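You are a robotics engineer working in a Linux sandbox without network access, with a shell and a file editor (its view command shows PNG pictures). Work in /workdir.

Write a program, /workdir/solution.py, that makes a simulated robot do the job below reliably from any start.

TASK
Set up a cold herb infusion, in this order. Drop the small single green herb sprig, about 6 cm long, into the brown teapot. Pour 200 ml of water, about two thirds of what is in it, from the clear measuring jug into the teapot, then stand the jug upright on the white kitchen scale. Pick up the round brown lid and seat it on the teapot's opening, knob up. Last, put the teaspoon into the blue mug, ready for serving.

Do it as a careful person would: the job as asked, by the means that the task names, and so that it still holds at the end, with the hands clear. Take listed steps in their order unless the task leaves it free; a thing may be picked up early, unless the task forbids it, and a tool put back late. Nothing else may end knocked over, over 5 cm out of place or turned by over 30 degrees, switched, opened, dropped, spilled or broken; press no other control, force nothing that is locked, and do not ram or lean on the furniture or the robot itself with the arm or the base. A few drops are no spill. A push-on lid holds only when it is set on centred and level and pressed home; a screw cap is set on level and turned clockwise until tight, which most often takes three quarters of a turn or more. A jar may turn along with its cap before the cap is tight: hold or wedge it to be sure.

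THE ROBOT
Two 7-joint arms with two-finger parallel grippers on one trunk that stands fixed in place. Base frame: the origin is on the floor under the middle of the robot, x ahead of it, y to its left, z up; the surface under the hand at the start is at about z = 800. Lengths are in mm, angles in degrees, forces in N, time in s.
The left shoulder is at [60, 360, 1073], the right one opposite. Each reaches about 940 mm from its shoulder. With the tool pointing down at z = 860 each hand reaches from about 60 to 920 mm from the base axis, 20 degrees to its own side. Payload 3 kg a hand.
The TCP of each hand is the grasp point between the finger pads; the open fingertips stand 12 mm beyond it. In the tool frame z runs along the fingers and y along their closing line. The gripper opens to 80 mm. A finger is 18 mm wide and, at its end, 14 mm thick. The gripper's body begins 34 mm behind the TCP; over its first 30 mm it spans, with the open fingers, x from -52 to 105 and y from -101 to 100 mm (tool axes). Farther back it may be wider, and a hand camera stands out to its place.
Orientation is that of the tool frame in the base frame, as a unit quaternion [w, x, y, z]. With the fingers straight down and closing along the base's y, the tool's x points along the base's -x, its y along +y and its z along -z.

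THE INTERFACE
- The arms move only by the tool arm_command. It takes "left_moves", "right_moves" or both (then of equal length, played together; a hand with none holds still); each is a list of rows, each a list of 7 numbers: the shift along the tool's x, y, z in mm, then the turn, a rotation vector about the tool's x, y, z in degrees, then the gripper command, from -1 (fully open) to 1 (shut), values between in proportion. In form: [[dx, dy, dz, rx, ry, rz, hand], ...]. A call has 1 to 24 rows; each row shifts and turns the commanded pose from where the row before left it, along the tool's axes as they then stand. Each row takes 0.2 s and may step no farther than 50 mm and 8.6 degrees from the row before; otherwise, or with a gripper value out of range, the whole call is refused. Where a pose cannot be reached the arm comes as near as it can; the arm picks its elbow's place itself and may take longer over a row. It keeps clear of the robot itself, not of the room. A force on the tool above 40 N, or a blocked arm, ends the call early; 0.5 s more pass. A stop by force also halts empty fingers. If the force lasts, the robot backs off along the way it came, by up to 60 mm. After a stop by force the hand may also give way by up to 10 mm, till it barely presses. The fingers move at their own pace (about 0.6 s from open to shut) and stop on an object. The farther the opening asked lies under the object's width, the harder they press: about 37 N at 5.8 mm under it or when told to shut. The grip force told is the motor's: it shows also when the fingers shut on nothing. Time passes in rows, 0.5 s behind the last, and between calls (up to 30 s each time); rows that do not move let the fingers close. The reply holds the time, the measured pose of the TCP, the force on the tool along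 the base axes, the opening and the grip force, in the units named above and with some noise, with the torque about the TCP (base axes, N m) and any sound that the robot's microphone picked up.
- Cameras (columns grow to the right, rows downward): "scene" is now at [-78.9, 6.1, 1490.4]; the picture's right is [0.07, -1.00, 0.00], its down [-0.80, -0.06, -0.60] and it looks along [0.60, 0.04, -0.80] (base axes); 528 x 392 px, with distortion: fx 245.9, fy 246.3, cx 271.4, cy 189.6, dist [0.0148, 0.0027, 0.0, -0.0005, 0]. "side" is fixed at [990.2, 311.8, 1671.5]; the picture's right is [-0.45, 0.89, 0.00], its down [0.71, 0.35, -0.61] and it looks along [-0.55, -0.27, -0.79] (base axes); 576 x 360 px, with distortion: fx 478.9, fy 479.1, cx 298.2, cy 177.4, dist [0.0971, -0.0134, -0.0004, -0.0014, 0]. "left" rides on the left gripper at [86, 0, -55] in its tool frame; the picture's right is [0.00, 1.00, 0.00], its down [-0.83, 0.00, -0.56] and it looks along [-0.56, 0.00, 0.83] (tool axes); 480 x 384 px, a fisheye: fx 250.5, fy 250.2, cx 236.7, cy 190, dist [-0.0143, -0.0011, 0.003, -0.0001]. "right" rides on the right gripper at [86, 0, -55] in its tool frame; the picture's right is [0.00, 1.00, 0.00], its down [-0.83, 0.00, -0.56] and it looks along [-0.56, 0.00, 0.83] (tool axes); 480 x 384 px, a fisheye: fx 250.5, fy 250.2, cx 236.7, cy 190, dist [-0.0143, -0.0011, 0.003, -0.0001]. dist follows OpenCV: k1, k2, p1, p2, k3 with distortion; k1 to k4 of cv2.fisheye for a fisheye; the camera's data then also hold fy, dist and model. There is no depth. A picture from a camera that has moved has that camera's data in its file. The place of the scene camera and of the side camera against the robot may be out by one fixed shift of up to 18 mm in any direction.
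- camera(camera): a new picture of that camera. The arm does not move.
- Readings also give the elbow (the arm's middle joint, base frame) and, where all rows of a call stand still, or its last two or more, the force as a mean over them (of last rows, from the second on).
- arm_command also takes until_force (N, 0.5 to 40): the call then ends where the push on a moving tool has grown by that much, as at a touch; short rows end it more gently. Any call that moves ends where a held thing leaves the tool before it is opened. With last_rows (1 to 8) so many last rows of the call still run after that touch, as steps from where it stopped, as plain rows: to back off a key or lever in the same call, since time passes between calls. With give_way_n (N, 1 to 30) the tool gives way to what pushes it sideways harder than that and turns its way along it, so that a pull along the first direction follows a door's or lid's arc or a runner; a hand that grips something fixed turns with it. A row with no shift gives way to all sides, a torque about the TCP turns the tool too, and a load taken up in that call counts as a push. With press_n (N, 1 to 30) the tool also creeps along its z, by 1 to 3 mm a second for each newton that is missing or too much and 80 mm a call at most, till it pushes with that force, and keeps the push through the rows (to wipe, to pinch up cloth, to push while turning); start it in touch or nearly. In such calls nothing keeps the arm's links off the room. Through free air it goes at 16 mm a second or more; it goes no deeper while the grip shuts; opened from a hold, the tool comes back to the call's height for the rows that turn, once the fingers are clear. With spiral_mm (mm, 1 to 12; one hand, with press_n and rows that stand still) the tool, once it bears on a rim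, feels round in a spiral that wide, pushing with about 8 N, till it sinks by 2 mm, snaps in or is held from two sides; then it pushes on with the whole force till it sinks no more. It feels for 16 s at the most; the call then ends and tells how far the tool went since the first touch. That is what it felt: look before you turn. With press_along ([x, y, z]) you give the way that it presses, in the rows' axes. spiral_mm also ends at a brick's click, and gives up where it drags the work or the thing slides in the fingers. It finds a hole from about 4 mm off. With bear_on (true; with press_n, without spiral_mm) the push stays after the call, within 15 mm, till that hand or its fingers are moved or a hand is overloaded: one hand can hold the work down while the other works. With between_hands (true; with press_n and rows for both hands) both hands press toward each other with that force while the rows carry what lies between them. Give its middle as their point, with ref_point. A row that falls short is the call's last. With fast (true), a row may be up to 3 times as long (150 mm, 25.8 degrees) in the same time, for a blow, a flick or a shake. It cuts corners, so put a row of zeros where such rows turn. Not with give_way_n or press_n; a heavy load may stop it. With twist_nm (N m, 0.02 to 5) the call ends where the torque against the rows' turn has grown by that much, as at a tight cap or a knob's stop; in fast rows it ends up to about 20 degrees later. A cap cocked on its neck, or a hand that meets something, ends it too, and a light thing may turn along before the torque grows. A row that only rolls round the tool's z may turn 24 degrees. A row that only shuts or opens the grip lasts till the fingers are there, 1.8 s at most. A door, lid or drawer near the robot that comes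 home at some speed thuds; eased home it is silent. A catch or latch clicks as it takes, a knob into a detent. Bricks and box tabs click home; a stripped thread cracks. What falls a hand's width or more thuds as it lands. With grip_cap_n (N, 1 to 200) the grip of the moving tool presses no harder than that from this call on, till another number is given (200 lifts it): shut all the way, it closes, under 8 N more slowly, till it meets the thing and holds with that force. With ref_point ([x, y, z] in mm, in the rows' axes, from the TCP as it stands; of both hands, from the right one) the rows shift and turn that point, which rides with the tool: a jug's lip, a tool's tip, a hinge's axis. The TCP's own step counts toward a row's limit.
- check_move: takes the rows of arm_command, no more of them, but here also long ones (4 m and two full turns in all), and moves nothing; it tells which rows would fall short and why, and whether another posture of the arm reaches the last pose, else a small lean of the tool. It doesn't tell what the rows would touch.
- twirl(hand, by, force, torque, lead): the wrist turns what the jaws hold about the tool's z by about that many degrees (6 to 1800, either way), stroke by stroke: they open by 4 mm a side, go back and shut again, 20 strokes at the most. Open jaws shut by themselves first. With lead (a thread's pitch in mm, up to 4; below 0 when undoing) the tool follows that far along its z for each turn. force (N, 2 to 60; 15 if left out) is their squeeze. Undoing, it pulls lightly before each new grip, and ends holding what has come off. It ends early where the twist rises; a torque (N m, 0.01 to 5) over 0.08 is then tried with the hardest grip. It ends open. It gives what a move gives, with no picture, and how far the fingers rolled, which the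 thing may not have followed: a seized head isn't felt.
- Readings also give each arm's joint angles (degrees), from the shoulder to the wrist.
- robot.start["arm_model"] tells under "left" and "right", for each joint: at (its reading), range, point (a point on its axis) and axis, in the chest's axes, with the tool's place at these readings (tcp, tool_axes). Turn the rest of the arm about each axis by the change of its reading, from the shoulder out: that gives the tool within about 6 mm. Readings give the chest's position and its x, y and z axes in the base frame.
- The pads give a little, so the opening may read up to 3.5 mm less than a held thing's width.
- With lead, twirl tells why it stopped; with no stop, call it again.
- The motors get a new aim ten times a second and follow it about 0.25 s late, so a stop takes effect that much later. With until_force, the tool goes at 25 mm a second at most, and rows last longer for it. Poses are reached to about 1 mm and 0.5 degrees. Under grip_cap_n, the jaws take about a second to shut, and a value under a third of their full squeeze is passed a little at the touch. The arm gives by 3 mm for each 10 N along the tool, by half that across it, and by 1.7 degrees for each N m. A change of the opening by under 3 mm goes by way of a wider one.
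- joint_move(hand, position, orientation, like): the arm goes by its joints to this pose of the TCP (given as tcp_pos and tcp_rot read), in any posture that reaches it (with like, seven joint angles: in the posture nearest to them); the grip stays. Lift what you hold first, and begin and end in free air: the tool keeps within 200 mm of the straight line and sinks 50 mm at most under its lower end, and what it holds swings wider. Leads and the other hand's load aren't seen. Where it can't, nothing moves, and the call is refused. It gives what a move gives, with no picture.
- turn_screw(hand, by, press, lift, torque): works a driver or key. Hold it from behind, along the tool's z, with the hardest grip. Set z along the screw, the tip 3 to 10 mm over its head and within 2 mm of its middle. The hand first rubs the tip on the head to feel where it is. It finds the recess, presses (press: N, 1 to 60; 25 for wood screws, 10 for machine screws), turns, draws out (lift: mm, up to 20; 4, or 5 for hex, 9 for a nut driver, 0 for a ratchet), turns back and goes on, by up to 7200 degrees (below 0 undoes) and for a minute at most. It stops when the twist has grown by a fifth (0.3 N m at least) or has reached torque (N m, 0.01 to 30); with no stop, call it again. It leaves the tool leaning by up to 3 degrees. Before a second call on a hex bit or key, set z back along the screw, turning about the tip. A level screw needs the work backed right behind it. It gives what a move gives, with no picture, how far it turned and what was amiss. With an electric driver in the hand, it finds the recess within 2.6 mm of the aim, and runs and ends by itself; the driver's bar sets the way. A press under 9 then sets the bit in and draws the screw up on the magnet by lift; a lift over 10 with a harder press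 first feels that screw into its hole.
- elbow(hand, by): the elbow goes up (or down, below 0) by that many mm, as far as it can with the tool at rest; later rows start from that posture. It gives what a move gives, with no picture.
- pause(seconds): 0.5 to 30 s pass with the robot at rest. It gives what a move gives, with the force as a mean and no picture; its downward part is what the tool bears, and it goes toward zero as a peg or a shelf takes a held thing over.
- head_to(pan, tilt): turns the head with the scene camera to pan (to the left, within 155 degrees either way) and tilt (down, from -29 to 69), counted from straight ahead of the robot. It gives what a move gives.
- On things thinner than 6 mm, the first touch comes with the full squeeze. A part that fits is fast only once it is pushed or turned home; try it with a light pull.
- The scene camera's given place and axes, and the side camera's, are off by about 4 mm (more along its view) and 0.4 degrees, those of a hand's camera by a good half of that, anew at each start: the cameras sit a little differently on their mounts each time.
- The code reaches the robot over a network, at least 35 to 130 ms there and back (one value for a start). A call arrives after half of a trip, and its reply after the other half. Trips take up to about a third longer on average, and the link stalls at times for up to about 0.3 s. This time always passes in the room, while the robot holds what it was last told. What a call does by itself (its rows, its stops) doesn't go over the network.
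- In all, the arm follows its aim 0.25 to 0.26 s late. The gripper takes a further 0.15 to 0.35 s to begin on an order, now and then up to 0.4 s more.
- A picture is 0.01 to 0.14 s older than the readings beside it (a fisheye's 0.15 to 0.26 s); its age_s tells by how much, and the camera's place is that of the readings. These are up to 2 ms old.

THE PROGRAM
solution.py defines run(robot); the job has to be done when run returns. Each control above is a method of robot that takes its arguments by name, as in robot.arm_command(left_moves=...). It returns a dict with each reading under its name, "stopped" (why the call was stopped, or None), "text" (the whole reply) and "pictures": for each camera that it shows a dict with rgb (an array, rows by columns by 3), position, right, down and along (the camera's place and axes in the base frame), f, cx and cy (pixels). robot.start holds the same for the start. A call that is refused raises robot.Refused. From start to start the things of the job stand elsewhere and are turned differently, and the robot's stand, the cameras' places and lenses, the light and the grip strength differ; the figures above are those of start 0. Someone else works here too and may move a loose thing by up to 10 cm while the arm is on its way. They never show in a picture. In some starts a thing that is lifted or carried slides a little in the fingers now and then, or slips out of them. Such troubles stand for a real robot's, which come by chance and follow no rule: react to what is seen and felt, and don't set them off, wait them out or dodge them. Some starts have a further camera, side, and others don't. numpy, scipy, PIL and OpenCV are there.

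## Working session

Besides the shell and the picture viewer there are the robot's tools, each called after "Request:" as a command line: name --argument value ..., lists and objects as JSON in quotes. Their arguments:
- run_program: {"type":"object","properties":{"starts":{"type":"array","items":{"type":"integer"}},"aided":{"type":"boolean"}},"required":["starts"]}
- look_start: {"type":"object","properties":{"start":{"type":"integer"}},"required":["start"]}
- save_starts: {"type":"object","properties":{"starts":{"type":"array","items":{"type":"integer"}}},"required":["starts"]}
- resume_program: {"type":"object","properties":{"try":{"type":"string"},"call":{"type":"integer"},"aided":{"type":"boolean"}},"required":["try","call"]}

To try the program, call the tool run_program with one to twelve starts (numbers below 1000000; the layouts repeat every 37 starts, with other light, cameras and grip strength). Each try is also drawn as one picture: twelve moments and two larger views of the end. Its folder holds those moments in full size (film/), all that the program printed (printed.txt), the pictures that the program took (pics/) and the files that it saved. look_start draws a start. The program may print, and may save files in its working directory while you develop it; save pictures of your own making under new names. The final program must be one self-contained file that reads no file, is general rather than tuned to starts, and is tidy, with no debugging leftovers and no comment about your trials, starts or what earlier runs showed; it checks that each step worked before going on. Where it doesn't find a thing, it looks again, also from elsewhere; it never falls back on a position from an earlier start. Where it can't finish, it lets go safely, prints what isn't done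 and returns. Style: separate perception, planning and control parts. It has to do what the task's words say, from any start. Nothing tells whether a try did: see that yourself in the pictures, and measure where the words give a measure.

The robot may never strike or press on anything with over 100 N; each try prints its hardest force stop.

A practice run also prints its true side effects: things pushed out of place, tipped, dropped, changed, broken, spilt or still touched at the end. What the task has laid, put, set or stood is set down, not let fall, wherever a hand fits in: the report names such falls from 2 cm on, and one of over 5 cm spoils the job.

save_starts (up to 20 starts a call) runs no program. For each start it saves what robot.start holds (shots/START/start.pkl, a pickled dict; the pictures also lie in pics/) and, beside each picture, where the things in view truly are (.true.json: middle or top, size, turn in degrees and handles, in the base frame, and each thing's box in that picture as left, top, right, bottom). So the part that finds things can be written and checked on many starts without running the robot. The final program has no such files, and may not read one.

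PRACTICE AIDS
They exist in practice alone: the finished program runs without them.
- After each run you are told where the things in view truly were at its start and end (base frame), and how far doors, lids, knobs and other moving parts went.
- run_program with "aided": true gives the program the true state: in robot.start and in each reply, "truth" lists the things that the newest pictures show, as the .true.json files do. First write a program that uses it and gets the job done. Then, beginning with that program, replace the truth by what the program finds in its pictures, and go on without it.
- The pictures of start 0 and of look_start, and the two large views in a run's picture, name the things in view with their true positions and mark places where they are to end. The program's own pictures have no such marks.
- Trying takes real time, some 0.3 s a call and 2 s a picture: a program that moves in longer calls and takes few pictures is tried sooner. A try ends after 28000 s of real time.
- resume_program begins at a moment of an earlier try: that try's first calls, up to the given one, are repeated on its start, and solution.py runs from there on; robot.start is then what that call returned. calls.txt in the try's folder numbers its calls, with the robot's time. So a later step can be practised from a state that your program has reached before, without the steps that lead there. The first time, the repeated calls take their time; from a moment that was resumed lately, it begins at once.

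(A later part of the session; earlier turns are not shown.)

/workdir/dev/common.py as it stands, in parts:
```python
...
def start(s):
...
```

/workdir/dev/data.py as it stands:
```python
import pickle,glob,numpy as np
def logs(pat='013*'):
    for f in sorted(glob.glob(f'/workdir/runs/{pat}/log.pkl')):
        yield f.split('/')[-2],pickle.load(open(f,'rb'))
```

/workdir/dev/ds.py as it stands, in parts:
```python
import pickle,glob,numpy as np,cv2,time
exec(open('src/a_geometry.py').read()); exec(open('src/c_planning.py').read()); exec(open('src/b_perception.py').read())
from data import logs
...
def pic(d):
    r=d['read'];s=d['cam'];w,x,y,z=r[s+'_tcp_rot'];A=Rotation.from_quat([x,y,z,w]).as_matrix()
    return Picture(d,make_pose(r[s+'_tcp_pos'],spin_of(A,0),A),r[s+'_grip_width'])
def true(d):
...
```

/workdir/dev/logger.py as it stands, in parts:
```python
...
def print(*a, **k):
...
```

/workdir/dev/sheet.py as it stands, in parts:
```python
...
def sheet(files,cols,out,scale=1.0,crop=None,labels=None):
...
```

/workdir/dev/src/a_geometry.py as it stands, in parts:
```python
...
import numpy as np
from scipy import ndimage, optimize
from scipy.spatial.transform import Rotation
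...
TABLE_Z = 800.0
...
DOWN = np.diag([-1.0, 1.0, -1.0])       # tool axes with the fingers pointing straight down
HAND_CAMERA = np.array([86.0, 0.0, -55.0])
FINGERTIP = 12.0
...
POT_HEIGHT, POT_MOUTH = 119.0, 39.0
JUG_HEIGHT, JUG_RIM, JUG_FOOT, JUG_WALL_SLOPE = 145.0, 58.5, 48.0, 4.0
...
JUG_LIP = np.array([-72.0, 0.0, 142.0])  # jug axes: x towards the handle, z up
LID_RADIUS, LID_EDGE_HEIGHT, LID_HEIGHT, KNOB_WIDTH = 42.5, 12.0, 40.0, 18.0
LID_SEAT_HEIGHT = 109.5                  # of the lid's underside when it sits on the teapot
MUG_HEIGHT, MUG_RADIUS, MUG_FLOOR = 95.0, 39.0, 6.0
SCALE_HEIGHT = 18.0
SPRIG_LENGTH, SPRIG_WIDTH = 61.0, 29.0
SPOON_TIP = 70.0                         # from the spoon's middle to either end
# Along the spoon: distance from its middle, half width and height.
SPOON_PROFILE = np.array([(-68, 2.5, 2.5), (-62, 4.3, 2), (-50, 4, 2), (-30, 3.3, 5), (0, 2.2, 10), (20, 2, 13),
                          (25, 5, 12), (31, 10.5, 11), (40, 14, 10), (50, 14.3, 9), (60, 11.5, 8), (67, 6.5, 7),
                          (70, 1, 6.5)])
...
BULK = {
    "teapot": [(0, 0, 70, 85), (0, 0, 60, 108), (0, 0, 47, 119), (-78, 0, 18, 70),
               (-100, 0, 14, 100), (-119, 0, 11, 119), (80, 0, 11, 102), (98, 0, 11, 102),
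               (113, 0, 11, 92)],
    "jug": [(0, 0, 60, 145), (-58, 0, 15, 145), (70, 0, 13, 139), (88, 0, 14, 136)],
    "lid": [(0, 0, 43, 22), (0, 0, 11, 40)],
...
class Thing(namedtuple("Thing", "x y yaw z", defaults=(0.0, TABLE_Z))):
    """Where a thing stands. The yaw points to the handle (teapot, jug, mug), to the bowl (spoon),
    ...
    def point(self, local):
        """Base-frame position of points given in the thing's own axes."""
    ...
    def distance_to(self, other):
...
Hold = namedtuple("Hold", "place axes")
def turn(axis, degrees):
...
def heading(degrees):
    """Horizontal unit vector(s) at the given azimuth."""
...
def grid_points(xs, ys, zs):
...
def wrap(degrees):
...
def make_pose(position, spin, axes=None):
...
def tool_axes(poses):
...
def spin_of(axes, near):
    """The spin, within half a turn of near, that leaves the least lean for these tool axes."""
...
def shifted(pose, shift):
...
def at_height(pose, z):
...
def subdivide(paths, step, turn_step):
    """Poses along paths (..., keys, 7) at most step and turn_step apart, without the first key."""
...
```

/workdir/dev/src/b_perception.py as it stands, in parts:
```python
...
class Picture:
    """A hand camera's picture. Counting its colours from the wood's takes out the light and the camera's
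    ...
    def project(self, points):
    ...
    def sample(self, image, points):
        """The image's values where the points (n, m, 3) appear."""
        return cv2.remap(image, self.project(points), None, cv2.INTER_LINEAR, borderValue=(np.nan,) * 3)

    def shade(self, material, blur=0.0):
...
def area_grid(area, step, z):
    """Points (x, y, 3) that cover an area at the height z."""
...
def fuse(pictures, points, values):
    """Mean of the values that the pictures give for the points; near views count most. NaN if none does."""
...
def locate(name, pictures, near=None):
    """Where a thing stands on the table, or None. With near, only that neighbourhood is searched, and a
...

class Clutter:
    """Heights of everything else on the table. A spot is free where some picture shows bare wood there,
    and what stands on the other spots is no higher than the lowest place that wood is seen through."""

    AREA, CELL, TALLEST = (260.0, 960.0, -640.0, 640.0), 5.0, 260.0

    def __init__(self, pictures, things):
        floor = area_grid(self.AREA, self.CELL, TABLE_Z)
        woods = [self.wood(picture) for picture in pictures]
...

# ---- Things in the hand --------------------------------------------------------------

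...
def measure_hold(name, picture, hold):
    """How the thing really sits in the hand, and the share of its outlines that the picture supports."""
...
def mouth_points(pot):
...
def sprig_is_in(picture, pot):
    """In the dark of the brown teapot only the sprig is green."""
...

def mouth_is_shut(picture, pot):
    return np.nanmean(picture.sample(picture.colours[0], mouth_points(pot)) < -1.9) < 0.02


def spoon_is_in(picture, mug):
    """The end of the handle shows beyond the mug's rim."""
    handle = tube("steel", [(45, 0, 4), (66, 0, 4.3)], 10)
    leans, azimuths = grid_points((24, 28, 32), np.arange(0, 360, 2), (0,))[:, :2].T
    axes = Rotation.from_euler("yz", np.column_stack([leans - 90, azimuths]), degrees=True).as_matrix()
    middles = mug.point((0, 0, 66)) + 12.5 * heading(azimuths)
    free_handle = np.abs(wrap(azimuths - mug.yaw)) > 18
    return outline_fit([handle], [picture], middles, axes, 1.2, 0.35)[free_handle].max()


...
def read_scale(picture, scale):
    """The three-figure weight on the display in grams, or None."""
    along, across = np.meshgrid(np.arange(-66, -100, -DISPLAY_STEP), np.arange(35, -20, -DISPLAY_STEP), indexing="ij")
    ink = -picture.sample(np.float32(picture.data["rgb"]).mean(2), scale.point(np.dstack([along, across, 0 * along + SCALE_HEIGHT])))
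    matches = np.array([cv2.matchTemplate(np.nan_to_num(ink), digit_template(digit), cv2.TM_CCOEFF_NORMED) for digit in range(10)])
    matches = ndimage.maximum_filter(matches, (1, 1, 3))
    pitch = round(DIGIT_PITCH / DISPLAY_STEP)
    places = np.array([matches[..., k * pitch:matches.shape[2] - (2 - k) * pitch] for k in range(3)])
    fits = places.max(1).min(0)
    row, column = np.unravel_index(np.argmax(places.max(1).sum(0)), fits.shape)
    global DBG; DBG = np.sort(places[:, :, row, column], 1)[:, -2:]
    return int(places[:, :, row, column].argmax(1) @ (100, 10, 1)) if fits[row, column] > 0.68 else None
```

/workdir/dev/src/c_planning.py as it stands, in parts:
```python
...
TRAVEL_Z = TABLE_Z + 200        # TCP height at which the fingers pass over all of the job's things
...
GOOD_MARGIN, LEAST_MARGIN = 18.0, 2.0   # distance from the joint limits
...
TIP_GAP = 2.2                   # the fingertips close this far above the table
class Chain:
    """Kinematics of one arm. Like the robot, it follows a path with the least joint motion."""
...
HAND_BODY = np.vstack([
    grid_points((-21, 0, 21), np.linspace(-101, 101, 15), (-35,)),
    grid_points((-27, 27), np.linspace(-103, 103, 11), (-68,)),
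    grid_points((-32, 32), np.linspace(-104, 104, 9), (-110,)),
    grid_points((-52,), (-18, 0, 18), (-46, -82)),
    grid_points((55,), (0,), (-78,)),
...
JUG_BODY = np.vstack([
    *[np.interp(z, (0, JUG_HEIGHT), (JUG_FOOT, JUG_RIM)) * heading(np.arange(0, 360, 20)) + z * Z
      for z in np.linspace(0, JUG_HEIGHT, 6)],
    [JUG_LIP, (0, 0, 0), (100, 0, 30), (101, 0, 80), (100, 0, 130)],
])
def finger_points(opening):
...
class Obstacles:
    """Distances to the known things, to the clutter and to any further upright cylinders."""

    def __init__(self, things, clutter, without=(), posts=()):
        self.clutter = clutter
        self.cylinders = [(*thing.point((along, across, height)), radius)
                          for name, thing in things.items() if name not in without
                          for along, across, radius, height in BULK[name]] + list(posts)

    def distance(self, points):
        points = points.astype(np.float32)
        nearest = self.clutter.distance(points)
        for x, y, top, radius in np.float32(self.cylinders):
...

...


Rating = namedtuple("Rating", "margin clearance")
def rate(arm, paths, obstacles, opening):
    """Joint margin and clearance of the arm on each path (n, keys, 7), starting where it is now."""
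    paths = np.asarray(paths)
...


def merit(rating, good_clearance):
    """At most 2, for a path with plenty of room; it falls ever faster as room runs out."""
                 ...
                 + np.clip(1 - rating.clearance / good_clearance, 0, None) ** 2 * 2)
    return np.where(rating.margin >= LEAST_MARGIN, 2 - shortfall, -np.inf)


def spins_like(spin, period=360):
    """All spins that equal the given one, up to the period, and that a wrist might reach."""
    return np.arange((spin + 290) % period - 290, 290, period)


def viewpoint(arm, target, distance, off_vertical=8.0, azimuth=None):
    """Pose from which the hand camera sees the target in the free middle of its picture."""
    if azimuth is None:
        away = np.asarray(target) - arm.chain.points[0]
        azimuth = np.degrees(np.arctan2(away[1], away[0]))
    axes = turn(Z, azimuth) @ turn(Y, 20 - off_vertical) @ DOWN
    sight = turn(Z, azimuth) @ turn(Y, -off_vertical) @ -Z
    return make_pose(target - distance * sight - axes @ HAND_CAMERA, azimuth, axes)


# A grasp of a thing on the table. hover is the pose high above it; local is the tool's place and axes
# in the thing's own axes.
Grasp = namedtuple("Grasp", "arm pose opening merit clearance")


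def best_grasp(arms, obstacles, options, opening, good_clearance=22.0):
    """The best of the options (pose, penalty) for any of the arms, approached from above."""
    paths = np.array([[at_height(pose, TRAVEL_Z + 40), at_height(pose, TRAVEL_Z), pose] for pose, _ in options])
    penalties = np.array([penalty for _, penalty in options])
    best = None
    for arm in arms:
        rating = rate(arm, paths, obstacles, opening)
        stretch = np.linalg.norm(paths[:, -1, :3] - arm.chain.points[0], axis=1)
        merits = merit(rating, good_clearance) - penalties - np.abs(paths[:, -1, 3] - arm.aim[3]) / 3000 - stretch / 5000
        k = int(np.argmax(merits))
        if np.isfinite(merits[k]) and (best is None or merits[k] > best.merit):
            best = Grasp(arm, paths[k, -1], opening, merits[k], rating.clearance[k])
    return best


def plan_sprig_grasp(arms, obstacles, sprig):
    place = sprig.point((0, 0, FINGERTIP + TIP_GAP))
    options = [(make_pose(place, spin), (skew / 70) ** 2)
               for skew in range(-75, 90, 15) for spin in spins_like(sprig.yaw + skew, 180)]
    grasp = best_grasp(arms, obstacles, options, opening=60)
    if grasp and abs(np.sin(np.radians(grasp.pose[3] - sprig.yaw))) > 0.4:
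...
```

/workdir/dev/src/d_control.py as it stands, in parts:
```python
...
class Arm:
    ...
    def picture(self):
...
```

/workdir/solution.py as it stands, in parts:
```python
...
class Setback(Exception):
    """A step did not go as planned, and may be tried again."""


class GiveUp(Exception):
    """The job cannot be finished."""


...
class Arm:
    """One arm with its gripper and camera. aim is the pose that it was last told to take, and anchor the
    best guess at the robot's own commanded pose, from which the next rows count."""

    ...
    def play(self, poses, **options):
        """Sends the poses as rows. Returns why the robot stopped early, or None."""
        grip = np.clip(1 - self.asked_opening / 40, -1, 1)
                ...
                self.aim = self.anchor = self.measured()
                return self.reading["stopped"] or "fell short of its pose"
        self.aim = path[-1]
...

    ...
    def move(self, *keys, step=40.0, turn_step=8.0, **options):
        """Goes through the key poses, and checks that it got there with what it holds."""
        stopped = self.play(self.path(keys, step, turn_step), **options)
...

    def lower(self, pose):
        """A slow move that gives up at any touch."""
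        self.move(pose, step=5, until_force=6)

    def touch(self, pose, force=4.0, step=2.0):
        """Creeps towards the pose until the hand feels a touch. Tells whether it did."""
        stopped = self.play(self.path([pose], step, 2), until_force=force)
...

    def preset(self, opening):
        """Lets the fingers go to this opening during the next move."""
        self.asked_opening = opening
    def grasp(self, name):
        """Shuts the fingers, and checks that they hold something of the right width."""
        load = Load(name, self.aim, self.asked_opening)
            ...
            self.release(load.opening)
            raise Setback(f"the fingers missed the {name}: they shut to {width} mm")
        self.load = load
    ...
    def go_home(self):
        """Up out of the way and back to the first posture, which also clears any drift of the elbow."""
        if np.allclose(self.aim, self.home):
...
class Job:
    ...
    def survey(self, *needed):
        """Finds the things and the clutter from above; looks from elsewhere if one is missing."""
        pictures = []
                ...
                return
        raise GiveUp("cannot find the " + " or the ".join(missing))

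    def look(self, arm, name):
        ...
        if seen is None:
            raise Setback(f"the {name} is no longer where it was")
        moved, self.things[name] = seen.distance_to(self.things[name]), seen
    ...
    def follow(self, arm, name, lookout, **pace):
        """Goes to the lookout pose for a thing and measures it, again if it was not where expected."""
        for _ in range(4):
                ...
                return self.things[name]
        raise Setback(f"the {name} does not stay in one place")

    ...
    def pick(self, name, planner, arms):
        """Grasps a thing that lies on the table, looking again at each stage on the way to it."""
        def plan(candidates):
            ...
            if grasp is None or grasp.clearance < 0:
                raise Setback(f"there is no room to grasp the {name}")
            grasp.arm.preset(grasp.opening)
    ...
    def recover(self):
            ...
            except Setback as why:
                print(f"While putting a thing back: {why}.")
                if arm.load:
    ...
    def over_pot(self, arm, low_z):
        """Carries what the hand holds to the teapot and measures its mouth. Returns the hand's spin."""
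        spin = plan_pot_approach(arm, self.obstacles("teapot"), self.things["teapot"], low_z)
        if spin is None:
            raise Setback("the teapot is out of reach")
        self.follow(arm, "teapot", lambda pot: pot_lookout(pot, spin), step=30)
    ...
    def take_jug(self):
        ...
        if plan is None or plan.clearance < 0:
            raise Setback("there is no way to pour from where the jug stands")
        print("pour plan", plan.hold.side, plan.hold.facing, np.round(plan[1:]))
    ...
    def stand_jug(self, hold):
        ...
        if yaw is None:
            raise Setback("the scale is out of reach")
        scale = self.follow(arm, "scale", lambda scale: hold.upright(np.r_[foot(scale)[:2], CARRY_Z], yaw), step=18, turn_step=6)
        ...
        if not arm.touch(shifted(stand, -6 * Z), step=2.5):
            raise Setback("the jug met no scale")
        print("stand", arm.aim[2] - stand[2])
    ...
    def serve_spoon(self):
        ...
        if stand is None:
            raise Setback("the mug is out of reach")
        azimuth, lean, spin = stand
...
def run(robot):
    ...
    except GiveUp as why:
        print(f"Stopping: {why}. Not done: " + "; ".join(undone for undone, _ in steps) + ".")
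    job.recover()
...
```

```bash
cd /workdir/dev; cat plan_test.py; cat f11.py f12.py
```

```text
import sys,time
exec(open('src/a_geometry.py').read()); exec(open('src/c_planning.py').read())
from common import truth,start
def things_of(t):
    def th(n,off=0,dy=0,key='centre'):
        x=t[n];p=np.array(x[key][:2])+off*heading(x['yaw']+dy)[:2];return Thing(p[0],p[1],x['yaw']+dy)
    return dict(teapot=th('teapot',3.5),jug=th('measuring jug',-14.5),lid=th('teapot lid'),mug=th('mug',-19),scale=th('kitchen scale pan',-18,90,'top'),sprig=th('marjoram sprig'),spoon=th('teaspoon'))
class Cl:
    def __init__(s,sc):
        o=np.array([sc.x-510,sc.y-350,0,0])
        s.c=np.array([(794,210,1050,40),(833,122,1051,40),(791,215,951,40),(815,115,956,55),(856,-25,1006,65),(760,370,937,105),(760,-300,846,45),(760,-390,840,40),(580,-520,840,45),(620,-525,840,45)])+o
    def distance(s,P):
        d=np.full(P.shape[:-1],500,np.float32)
        for x,y,top,r in s.c: d=np.minimum(d,np.hypot(np.maximum(np.hypot(P[...,0]-x,P[...,1]-y)-r,0),np.maximum(P[...,2]-top,0)))
        return d
class A:
    def __init__(s,st,side):
        s.side=side;s.chain=Chain(st['arm_model'][side],np.array(st['chest position']),np.array(st['chest axes']));s.joints=np.array(st[side+'_joint angles']);s.aim=make_pose(st[side+'_tcp_pos'],0)
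    def go(s,*keys):
        s.joints=s.chain.follow(s.joints,subdivide(np.array([[s.aim,*keys]]),30,10))[2][0];s.aim=keys[-1]
if __name__=='__main__':
  for s in range(37):
    st=start(s);T=things_of(truth(s));cl=Cl(T['scale']);L,R=A(st,'left'),A(st,'right');t0=time.time()
    g=plan_sprig_grasp([L,R],Obstacles(T,cl,['sprig']),T['sprig']);o='%2d sprig %s %4.0f c%3.0f'%(s,g.arm.side[0],wrap(2*(g.pose[3]-T['sprig'].yaw))/2,g.clearance);del T['sprig']
    L.go(viewpoint(L,T['jug'].point((0,0,100)),250))
    p=plan_pour(L,Obstacles(T,cl,['jug']),T['jug'],T['teapot'])
    o+=' |pour %2d %2d gs%5.0f ps%5.0f dir%5.0f m%3.0f c%3.0f'%(p.hold.side,p.hold.facing,p.grasp_yaw+p.hold.spin,p.pour_yaw+p.hold.spin,wrap(p.pour_yaw+180),p.margin,p.clearance) if p else ' none'
    T['jug']=Thing(T['scale'].x+18,T['scale'].y,0,818);L=A(st,'left')
    g=plan_lid_grasp([L,R],Obstacles(T,cl,['lid']),T['lid']);o+=' |lid %s c%3.0f'%(g.arm.side[0],g.clearance);del T['lid']
    ob=Obstacles(T,cl,['spoon']);g=plan_serving_grasp([R],ob,T['spoon']);o+=' |spoon '+('%.1f c%3.0f'%(g.merit,g.clearance) if g else 'none')
    if not g or g.clearance<10:
        g=plan_shifting_grasp([R],ob,T['spoon']);o+=' shift %.1f c%3.0f'%(g.merit,g.clearance)
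    print(o,'%.0fs'%(time.time()-t0),flush=True)
  h=JugHold(1,1);print([(t,round(water_left(h,t))) for t in range(54,82,2)])
exec(open('ds.py').read())
import sys,re
for run,L in logs(sys.argv[1]):
    out=[]
    txt=open('/workdir/runs/%s/out.txt'%run).read(); m=re.search(r'pour plan (-?1) (-?1)',txt); H=JugHold(int(m[1]),int(m[2])); H=Hold(H.place,H.axes)
    for d in L:
        t=d['tags']; w=d['read'][d['cam']+'_grip_width']
        if t[1]=='take_jug' or t[1]=='look:teapot' and t[3]=='pour' or t[1]=='look:scale':
            P=pic(d); h,f=measure_hold('jug',P,H); out.append('J%.0f,%.0f f%.2f'%(h.place[2]-H.place[2],Rotation.from_matrix(H.axes.T@h.axes).as_rotvec(degrees=True)[1],f))
        if t[1]=='seat_lid' and w<25 and P.pose[2]<0: pass
    d=[d for d in L if d['tags'][1]=='seat_lid'][0]; P=pic(d); A=tool_axes(P.pose); T=true(d)['lid']; z=d['truth']['lid']['centre'][2]-20
    H=Hold(np.array([0,0,38.]),A); h,f=measure_hold('lid',P,H); tp=P.pose[:3]-(T.x,T.y,z); out.append('L%s true%s f%.2f'%((A.T@h.place).round(1),(A.T@tp).round(1),f))
    a=[d for d in L if d['tags'][1]=='look:teapot' and d['tags'][4]=='drop_sprig'][-1]; b=[d for d in L if d['tags'][1]=='drop_sprig'][-1]
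    c=[d for d in L if d['tags'][1]=='look:teapot' and d['tags'][4]=='seat_lid'][-1]; e=[d for d in L if d['tags'][1]=='seat_lid'][-1]
    out.append('sprig %d%d shut %d%d%d'%(*[sprig_is_in(pic(d),true(d)['teapot']) for d in(a,b)],*[mouth_is_shut(pic(d),true(d)['teapot']) for d in(b,c,e)]))
    S=[d for d in L if d['tags'][1]=='serve_spoon' and d['read']['right_grip_width']>9 and d['read']['right_grip_force']<1]
    if S: d=S[-1]; out.append('in %.2f (z%d) empty %.2f'%(spoon_is_in(pic(d),true(d)['mug']),d['truth']['spoon']['centre'][2],spoon_is_in(pic(L[3]),true(L[3])['mug'])))
    print(run[9:],' | '.join(out))
exec(open('ds.py').read())
import sys,re
for run,L in logs(sys.argv[1]):
    out=[]
    txt=open('/workdir/runs/%s/out.txt'%run).read(); m=re.search(r'pour plan (-?1) (-?1)',txt); H=JugHold(int(m[1]),int(m[2])); H=Hold(H.place,H.axes); h=None
    for d in L:
        t=d['tags']
        if t[1]=='take_jug' or t[1]=='look:teapot' and t[3]=='pour':
            P=pic(d)
            if h is None: h,f=measure_hold('jug',P,H); out.append('J%s f%.2f'%((h.place-H.place).round().astype(int),f))
            else: out.append('%.2f'%held_fit('jug',P,h,3.0)[0])
    a=[d for d in L if d['tags'][1]=='look:teapot' and d['tags'][4]=='drop_sprig'][-1]; b=[d for d in L if d['tags'][1]=='drop_sprig'][-1]
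    for d in(a,b):
        P=pic(d); c=P.sample(cv2.GaussianBlur(np.float32(d['rgb']),(0,0),3),mouth_points(true(d)['teapot']))[0]; c=c[np.isfinite(c[:,0])]+1
        q=np.log(c[:,1]/c[:,0]); q2=np.log(c[:,1]**2/c[:,0]/c[:,2]); out.append('%.2f %.2f %.2f'%(np.percentile(q,99)-np.median(q),np.percentile(q2,99)-np.median(q2),np.percentile(q2,99)))
    for k,d in enumerate(L):
        if d['tags'][1]=='take_spoon' and d['tags'][2]=='serve_spoon':
            e=L[k-1]; Q=pic(e); T=true(e)['spoon']; B=turn(Z,-T.yaw); H=Hold(B@(Q.pose[:3]-T.point((0,0,0))),B@tool_axes(Q.pose))
            h,f=measure_hold('spoon',pic(d),H); out.append('S%s,%.0f f%.2f t%d'%((h.place-H.place).round().astype(int)[:2],Rotation.from_matrix(H.axes.T@h.axes).as_rotvec(degrees=True)[1],f,d['truth']['spoon']['tilt']))
    print(run[9:],' | '.join(out)[:190])
```

```bash
cd /workdir/dev; cp -r src src_v1; python3 - <<'E'
s=open('src/b_perception.py').read()
a=s.index('class Clutter:'); b=s.index('# ---- Things in the hand')
new='''# ---- Everything else on the table ----------------------------------------------------

def silhouettes(picture, things):
    mask = np.zeros(picture.colours[0].shape, np.uint8)
    for name, thing in things.items():
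        for along, across, radius, height in BULK[name]:
            circle = (radius + 8) * heading(np.arange(0, 360, 30)) + (along, across, 0)
            corners = picture.project(thing.point(np.vstack([circle, circle + (height + 5) * Z])))
            cv2.fillConvexPoly(mask, cv2.convexHull(np.int32(corners)), 1)
    return mask > 0


class StereoPair:
    """The surfaces that two pictures from places side by side show, apart from the known things. Both are
    redrawn as if taken straight down, with their rows along the line between the two places."""

    FOCAL, SHIFTS, MARGIN = 240.0, 96, np.array([260, 380])

    def __init__(self, first, second, things):
        self.origin = first.position
        line = second.position - first.position
        self.base = np.linalg.norm(line)
        across = np.cross(line, Z) / np.linalg.norm(np.cross(line, Z))
        self.axes = np.array([line / self.base, across, np.cross(line / self.base, across)])
        rows, columns = np.indices((760, 760))
        rays = np.dstack([columns - self.MARGIN[0], rows - self.MARGIN[1], np.full(rows.shape, self.FOCAL)]) @ self.axes
        images, usable = zip(*(self.redraw(picture, rays, things) for picture in (first, second)))
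        matcher = cv2.StereoSGBM_create(0, self.SHIFTS, 5, P1=600, P2=2400, disp12MaxDiff=1, uniquenessRatio=12,
                                        speckleWindowSize=60, speckleRange=1, mode=cv2.STEREO_SGBM_MODE_HH)
        shift = matcher.compute(*images) / 16
        shift[(shift < 4) | ~usable[0] | ~usable[1][rows, np.maximum(columns - np.int32(shift), 0)]] = np.nan
        # Most of what is seen is the table, which shows up any error in the two places.
        error = shift - self.base * rays[..., 2] / (TABLE_Z - self.origin[2])
        shift -= np.median(np.append(error[np.abs(error) < 3], 0))
        self.depth = np.float32(self.FOCAL * self.base / shift)
        self.points = (self.origin + rays * self.depth[..., None] / self.FOCAL)[np.isfinite(shift)]

    @staticmethod
    def redraw(picture, rays, things):
        colours = picture.sample(np.dstack([*picture.colours, np.float32(silhouettes(picture, things))]), picture.position + rays)
        usable = ndimage.binary_erosion(np.isfinite(colours[..., 0]) & (colours[..., 3] == 0), iterations=3)
        return np.uint8(np.clip(np.nan_to_num(colours[..., :3]) * (60, 120, 120) + (170, 128, 100), 0, 255)), usable

    def depth_behind(self, points):
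        """How far behind each point this pair sees a surface; NaN where it sees none."""
        seen = (points - self.origin) @ self.axes.T
        column, row = np.clip(np.rint(seen[:, :2] * self.FOCAL / seen[:, 2:] + self.MARGIN).astype(int), 0, 759).T
        return self.depth[row, column] - seen[:, 2]


class Clutter:
    """Everything on the table that is not one of the known things, as solid columns up to the highest
    surface seen. A surface is dropped if other pairs see through it and none confirms it."""

    AREA, CELL, LOWEST, HIGHEST = (260.0, 1000.0, -680.0, 680.0), 5.0, 24.0, 290.0

    def __init__(self, pairs):
        points = np.vstack([pair.points for pair in pairs])
        points = points[(points > (*self.AREA[::2], TABLE_Z - 10)).all(1) & (points < (*self.AREA[1::2], TABLE_Z + self.HIGHEST)).all(1)]
        self.table_edge = np.percentile(points[points[:, 2] < TABLE_Z + 10, 0], 2)
        points = points[points[:, 2] > TABLE_Z + self.LOWEST]
        behind = np.array([pair.depth_behind(points) for pair in pairs])
        points = points[((np.abs(behind) < 20).sum(0) > 1) | ~(behind > 20).any(0)]
        counts = np.zeros(self.cells(np.array([*self.AREA[1::2], TABLE_Z + self.HIGHEST + 150])) + 1)
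        np.add.at(counts, tuple(self.cells(points).T), 1)
        surface = (counts > 0) & (ndimage.uniform_filter(counts, 3) * 27 > 15)
        self.solid = np.logical_or.accumulate(surface[..., ::-1], axis=2)[..., ::-1]
        self.field = np.float32(ndimage.distance_transform_edt(~self.solid) - 0.5) * self.CELL

    def cells(self, points):
        return np.rint((points - (*self.AREA[::2], TABLE_Z)) / self.CELL).astype(int)

    def distance(self, points):
        cells = self.cells(points)
        inside = np.clip(cells, 0, np.array(self.field.shape) - 1)
        beyond = np.linalg.norm(np.float32(cells - inside), axis=-1) * self.CELL
        return np.hypot(self.field[inside[..., 0], inside[..., 1], inside[..., 2]], beyond)


'''
s=s[:a]+new+s[b:]
s=s.replace("borderValue=(np.nan,) * 3","borderValue=(np.nan,) * 4")
s=s.replace("    global DBG; DBG = np.sort(places[:, :, row, column], 1)[:, -2:]\n","")
s=s.replace("[free_handle].max()","[free_handle].max() > 0.52")
open('src/b_perception.py','w').write(s)
E
cat > g4.py <<'E'
exec(open('ds.py').read())
import sys
ims=[]
for run,L in logs(sys.argv[1]):
    if sys.argv[2:] and run.split('start')[1] not in sys.argv[2:]: continue
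    if run.startswith('015'): L=[L[i] for i in (0,1,3,4,5,6,8,9)]
    Ps=[pic(d) for d in L[:8]]; T=true(L[7]); t0=time.time(); prs=[StereoPair(a,b,T) for a,b in zip(Ps[::2],Ps[1::2])]; C=Clutter(prs); print(run,round(time.time()-t0,1),round(C.table_edge))
    G=area_grid(C.AREA,1.5,800.); v=np.nan_to_num(np.dstack([fuse(Ps,G,[P.sample(np.float32(P.data['rgb'][...,c]),G) for P in Ps]) for c in range(3)]))
    h=cv2.resize(np.float32(C.solid.sum(2)*5),v.shape[1::-1],interpolation=cv2.INTER_NEAREST)
    c=cv2.applyColorMap(np.uint8(np.clip(h,0,255)),cv2.COLORMAP_TURBO)[...,::-1]; im=np.ascontiguousarray(np.where((h>0)[...,None],c,np.uint8(v*.7)))
    sc=T['scale']
    for x,y,top,r in [(794,210,1050,36),(833,122,1051,36),(791,215,951,38),(815,115,956,50),(856,-25,1006,65),(760,370,937,105),(760,-300,846,45),(760,-390,840,40)]:
        cv2.circle(im,(int((y+sc.y-350+680)/1.5),int((x+sc.x-510-260)/1.5)),int(r/1.5),(255,255,255),1)
    ims.append(im)
sheet(ims,2,'v.png')
E
python3 g4.py '015*'
```

```text
015_start34 3.5 418
015_start45 3.1 416
015_start57 2.9 370
015_start8 3.1 416
```

View /workdir/dev/v.png

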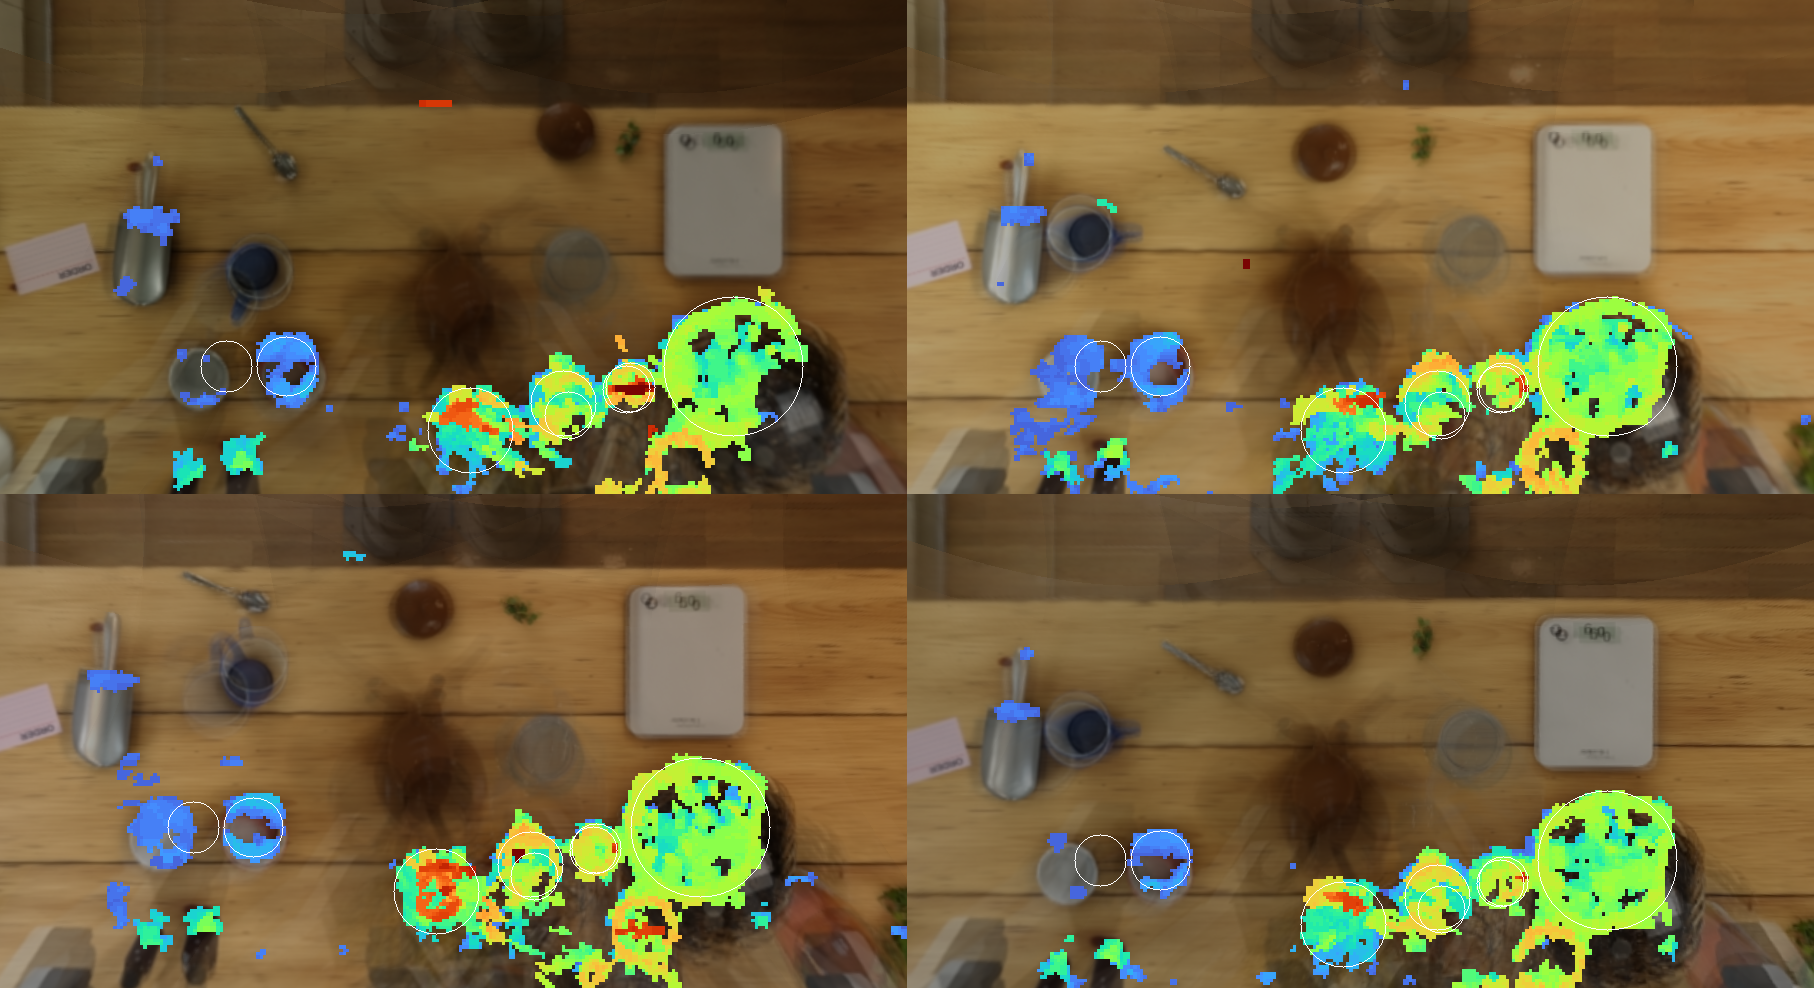

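```bash
cd /workdir/dev; python3 - <<'E'
s=open('src/b_perception.py').read()
s=s.replace('''        self.solid = np.logical_or.accumulate(surface[..., ::-1], axis=2)[..., ::-1]
''','''        self.solid = np.logical_or.accumulate(surface[..., ::-1], axis=2)[..., ::-1]
        footprint = self.solid[..., 0]      # lone patches too thin to stand are mismatches
        self.solid[~ndimage.binary_propagation(ndimage.binary_erosion(footprint, np.ones((3, 3))), np.ones((3, 3)), footprint)] = False
''')
s=s.replace('''def mouth_is_shut(picture, pot):
    return np.nanmean(picture.sample(picture.colours[0], mouth_points(pot)) < -1.9) < 0.02
''','''def mouth_is_shut(picture, pot):
    """The mouth shows as brown glaze, with nothing of the dark inside."""
    light, glaze = (picture.sample(image, mouth_points(pot)) for image in (picture.colours[0], picture.shade("glaze")))
    return np.mean(light < -1.9) < 0.02 and np.mean(glaze > 0.2) > 0.4
''')
open('src/b_perception.py','w').write(s)

s=open('src/c_planning.py').read()
a=s.index('def spins_like')
s=s[:a]+'''def spins_like(spin, period=360):
    """All spins that equal the given one, up to the period, and that a wrist might reach."""
    return np.arange((spin + 290) % period - 290, 290, period)


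def held_pose(place, axes, hold, near_spin):
    """Tool pose that puts a held thing at place with the given axes."""
    tool = axes @ hold.axes
    return make_pose(place + axes @ hold.place, spin_of(tool, near_spin), tool)


# ---- Looking -------------------------------------------------------------------------

def viewpoint(target, distance, spin):
    """Pose from which the hand camera sees the target from nearly above, in the free middle of its picture."""
    axes = turn(Z, spin) @ turn(Y, 12) @ DOWN
    sight = turn(Z, spin) @ turn(Y, -8) @ -Z
    return make_pose(target - distance * sight - axes @ HAND_CAMERA, spin, axes)


def pot_lookout(pot, spin):
    """Pose from which the camera sees the whole mouth past whatever the fingers hold."""
    return make_pose(np.array([pot.x, pot.y, TRAVEL_Z + 15]) + 52 * heading(spin), spin)


def mug_lookout(mug, spin):
    """Pose from which the camera sees the mug beside the held spoon."""
    return make_pose(np.array([mug.x, mug.y, TRAVEL_Z + 50]) + 45 * heading(spin) + 85 * heading(spin + 90), spin)


def plan_spin(arm, obstacles, path, near, unlike=None):
    """The spin with which the arm has most room on path(spin); preferably near one spin and unlike another."""
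    spins = np.arange(-180, 181, 15)
    rating = rate(arm, [path(spin) for spin in spins], obstacles, arm.opening)
    merits = merit(rating, 40) - np.abs(spins - near) / 3000
    if unlike is not None:
        merits -= 0.5 * (np.abs(wrap(spins - unlike)) < 60)
    return best_of(spins, merits, rating)


# ---- Grasping and setting aside ------------------------------------------------------

Grasp = namedtuple("Grasp", "arm pose opening merit clearance")


def best_grasp(arms, obstacles, options, opening, good_clearance=22.0):
    """The best of the options (pose, penalty) for any of the arms, approached from above."""
    paths = np.array([[at_height(pose, TRAVEL_Z + 40), at_height(pose, TRAVEL_Z), pose] for pose, _ in options])
    penalties = np.array([penalty for _, penalty in options])
    grasps = []
    for arm in arms:
        rating = rate(arm, paths, obstacles, opening)
        stretch = np.linalg.norm(paths[:, -1, :3] - arm.chain.points[0], axis=1)
        merits = merit(rating, good_clearance) - penalties - np.abs(paths[:, -1, 3] - arm.aim[3]) / 3000 - stretch / 5000
        k = best_of(range(len(paths)), merits, rating)
        if k is not None:
            grasps.append(Grasp(arm, paths[k, -1], opening, merits[k], rating.clearance[k]))
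    return max(grasps, key=lambda grasp: grasp.merit, default=None)


def plan_sprig_grasp(arms, obstacles, sprig):
    place = sprig.point((0, 0, FINGERTIP + TIP_GAP))
    options = [(make_pose(place, spin), (skew / 70) ** 2)
               for skew in range(-75, 91, 15) for spin in spins_like(sprig.yaw + skew, 180)]
    grasp = best_grasp(arms, obstacles, options, opening=60)
    if grasp and abs(np.sin(np.radians(grasp.pose[3] - sprig.yaw))) > 0.4:
        return grasp._replace(opening=76)
    return grasp


def plan_lid_grasp(arms, obstacles, lid):
    place = lid.point((0, 0, LID_HEIGHT - 2))
    return best_grasp(arms, obstacles, [(make_pose(place, spin), 0) for spin in range(-210, 211, 15)], opening=44)


def plan_rest(arm, obstacles, hold, body, next_grasp):
    """Pose that sets the held thing down on a free part of the table, turned so that next_grasp(thing, spin)
    has room. body is the thing's points in its own axes."""
    spots = grid_points(obstacles.clutter.table_edge + np.arange(100, 301, 25), arm.aim[1] + np.arange(-250, 251, 25), (TABLE_Z + 5,))
    appeal = np.minimum(obstacles.distance(spots), 150) - 0.05 * np.linalg.norm(spots - arm.aim[:3], axis=1)
    paths = []
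    for spot, yaw in product(spots[np.argsort(-appeal)[:16]], range(0, 360, 30)):
        thing = Thing(spot[0], spot[1], yaw)
        rest = held_pose(thing.point((0, 0, 0)), turn(Z, yaw), hold, arm.aim[3])
        again, high = next_grasp(thing, rest[3]), at_height(rest, arm.aim[2])
        paths.append([arm.aim, high, rest, high, at_height(again, arm.aim[2]), again])
    rating = rate_with_load(arm, paths, obstacles, 44, [hold] * len(paths), body, slice(0, 3))
    return best_of([path[2] for path in paths], merit(rating, 80), rating)


# ---- The jug -------------------------------------------------------------------------
# The handle lets the full jug swivel between the pads, so the hand pinches the jug's wall just beside
# the handle, far above the water and opposite the spout.

PINCH_BESIDE_HANDLE, PINCH_RADIUS, PINCH_HEIGHT, PINCH_OPENING = 28.0, 55.6, 114.0, 34.0
CARRY_Z = TABLE_Z + POT_HEIGHT + 35     # height of the jug's foot on its way
LIP_BEHIND = 10.0                       # the lip stays this far behind the middle of the mouth,
POUR_TILTS = (0.0, 20.0, 40.0, 55.0, 65.0, 80.0)
LIP_ABOVE = (177.0, 132.0, 78.0, 42.0, 29.0, 19.0)          # and this high over it at those tilts

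# What stays in a tipped jug depends only on the tilt. With 200 of its 300 ml gone, the jug weighs 260 g.
FINAL_TILT, FINAL_WEIGHT, GRAMS_PER_DEGREE, WEIGHT_TOLERANCE = 73.7, 260, 13.0, 15


class JugHold:
    """A pinch of the jug's wall at an azimuth from the handle, with the hand facing either way round."""

    def __init__(self, azimuth, facing):
        self.spin = azimuth + facing * 90
        self.place = PINCH_RADIUS * heading(azimuth) + PINCH_HEIGHT * Z
        self.axes = turn(heading(azimuth + 90), JUG_WALL_SLOPE) @ turn(Z, self.spin) @ DOWN
        # Tipping halfway between the spout and the point opposite the pinch keeps the spout lowest
        # and halves the twist between the pads.
        self.flow = -heading(azimuth / 2)

    def upright(self, foot, yaw):
        """Tool pose for the jug standing with its foot's middle at the given place."""
        return held_pose(foot, turn(Z, yaw), self, yaw + self.spin)

    def grasp(self, jug, near_spin):
        return held_pose(jug.point((0, 0, 0)), turn(Z, jug.yaw), self, near_spin)

    def pouring(self, pot, yaw, tilt, behind=LIP_BEHIND):
        """Tool pose for the jug tipped by tilt with its lip over the teapot's mouth."""
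        jug_axes = turn(Z, yaw) @ turn(np.cross(Z, self.flow), tilt)
        lip = pot.point((0, 0, POT_HEIGHT + np.interp(tilt, POUR_TILTS, LIP_ABOVE))) - behind * turn(Z, yaw) @ self.flow
        return make_pose(lip + jug_axes @ (self.place - JUG_LIP), yaw + self.spin, jug_axes @ self.axes)

    def lookout(self, pot, yaw):
        """Pose just short of pouring, from which the camera sees the teapot's mouth beside the water."""
        return self.pouring(pot, yaw, 0, behind=90)

    def tilt(self, pose):
        return float(np.degrees(np.arccos(min(1, (tool_axes(pose) @ self.axes.T)[2, 2]))))


Pinch = namedtuple("Pinch", "hold spin clearance pour_yaw", defaults=(None,))


def pinch_options(jug, azimuths):
    """Each way to pinch the jug at those azimuths, with the path that takes it up."""
    for hold in (JugHold(side * azimuth, facing) for azimuth in azimuths for side in (1, -1) for facing in (1, -1)):
        for spin in spins_like(jug.yaw + hold.spin):
            grasp = hold.grasp(jug, spin)
            yield hold, spin, [at_height(grasp, TRAVEL_Z + 60), grasp, shifted(grasp, (CARRY_Z - jug.z) * Z)]


def plan_pour(arm, obstacles, jug, pot):
    """Chooses the pinch together with the side of the teapot to pour from."""
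    options, paths = [], []
    for hold, spin, approach in pinch_options(jug, [PINCH_BESIDE_HANDLE]):
        for yaw in np.arange(-240, 241, 12) - hold.spin:
            options.append((hold, spin, yaw))
            paths.append(approach + [hold.lookout(pot, yaw)] + [hold.pouring(pot, yaw, tilt) for tilt in POUR_TILTS])
    rating = rate_with_load(arm, paths, obstacles, PINCH_OPENING, [option[0] for option in options], JUG_BODY, slice(2, None))
    merits = merit(rating, 40) - np.array([abs(yaw + hold.spin - spin) for hold, spin, yaw in options]) / 2500
    return best_of([Pinch(hold, spin, room, yaw) for (hold, spin, yaw), room in zip(options, rating.clearance)], merits, rating)


def plan_shifting_pinch(arm, obstacles, jug):
    """Any pinch that lifts the jug out of a tight place."""
    holds, spins, paths = zip(*pinch_options(jug, range(30, 121, 15)))
    rating = rate(arm, paths, obstacles, PINCH_OPENING)
    merits = merit(rating, 50) - np.abs(np.array(spins) - arm.aim[3]) / 2500
    return best_of([Pinch(*option) for option in zip(holds, spins, rating.clearance)], merits, rating)


def plan_jug_stand(arm, obstacles, hold, scale):
    """Yaw with which to stand the held jug on the scale; the handle is kept off the display."""
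    foot, yaws = scale.point(PAN_MIDDLE), np.arange(-240, 241, 12) - hold.spin
    paths = [[arm.aim, hold.upright(np.r_[foot[:2], CARRY_Z], yaw), hold.upright(foot, yaw)] for yaw in yaws]
    rating = rate_with_load(arm, paths, obstacles, PINCH_OPENING, [hold] * len(yaws), JUG_BODY, slice(None))
    merits = merit(rating, 50) - np.abs(yaws + hold.spin - arm.aim[3]) / 2500 - 0.3 * (np.abs(wrap(yaws - scale.yaw)) > 135)
    return best_of(yaws, merits, rating)


# ---- The spoon -----------------------------------------------------------------------

SPOON_OPENING = 26.0
SPOON_WAIST = -18.0     # here the handle arches high enough off the table for a firm grip
SPOON_BODY = np.vstack([SPOON_PROFILE * (1, side, 1) for side in (1, -1)])


def spoon_grip(spoon, along, pitch, spin):
    """Tool pose with the fingertips astride the spoon, along mm from its middle. With a positive pitch
    the fingers point towards the bowl."""
    axes = turn(Z, spin) @ turn(Y, -pitch * np.sign(heading(spin) @ heading(spoon.yaw))) @ DOWN
    depth = -(finger_points(0) @ axes[2]).min()
    tips = spoon.point((along, 0, 0)) - 8 * axes[:, 2] * (1, 1, 0)
    gap = np.clip(np.interp(along - 5, *SPOON_PROFILE[:, ::2].T) - 4, -1, TIP_GAP)
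    return make_pose(tips + (depth + gap) * Z, spin, axes)


def serving_grip(spoon, near_spin):
    return spoon_grip(spoon, SPOON_WAIST, 30, near_spin + wrap(spoon.yaw + 180 - near_spin))


def plan_serving_grasp(arms, obstacles, spoon):
    """A slanted grasp of the handle, from which the spoon can be stood in the mug."""
    slants = ((14, 180), (22, 180), (30, 180), (36, 180), (14, 0), (20, 0))
    options = [(spoon_grip(spoon, SPOON_WAIST, pitch, spin), abs(pitch - 30) / 50)
               for pitch, facing in slants for spin in spins_like(spoon.yaw + facing)]
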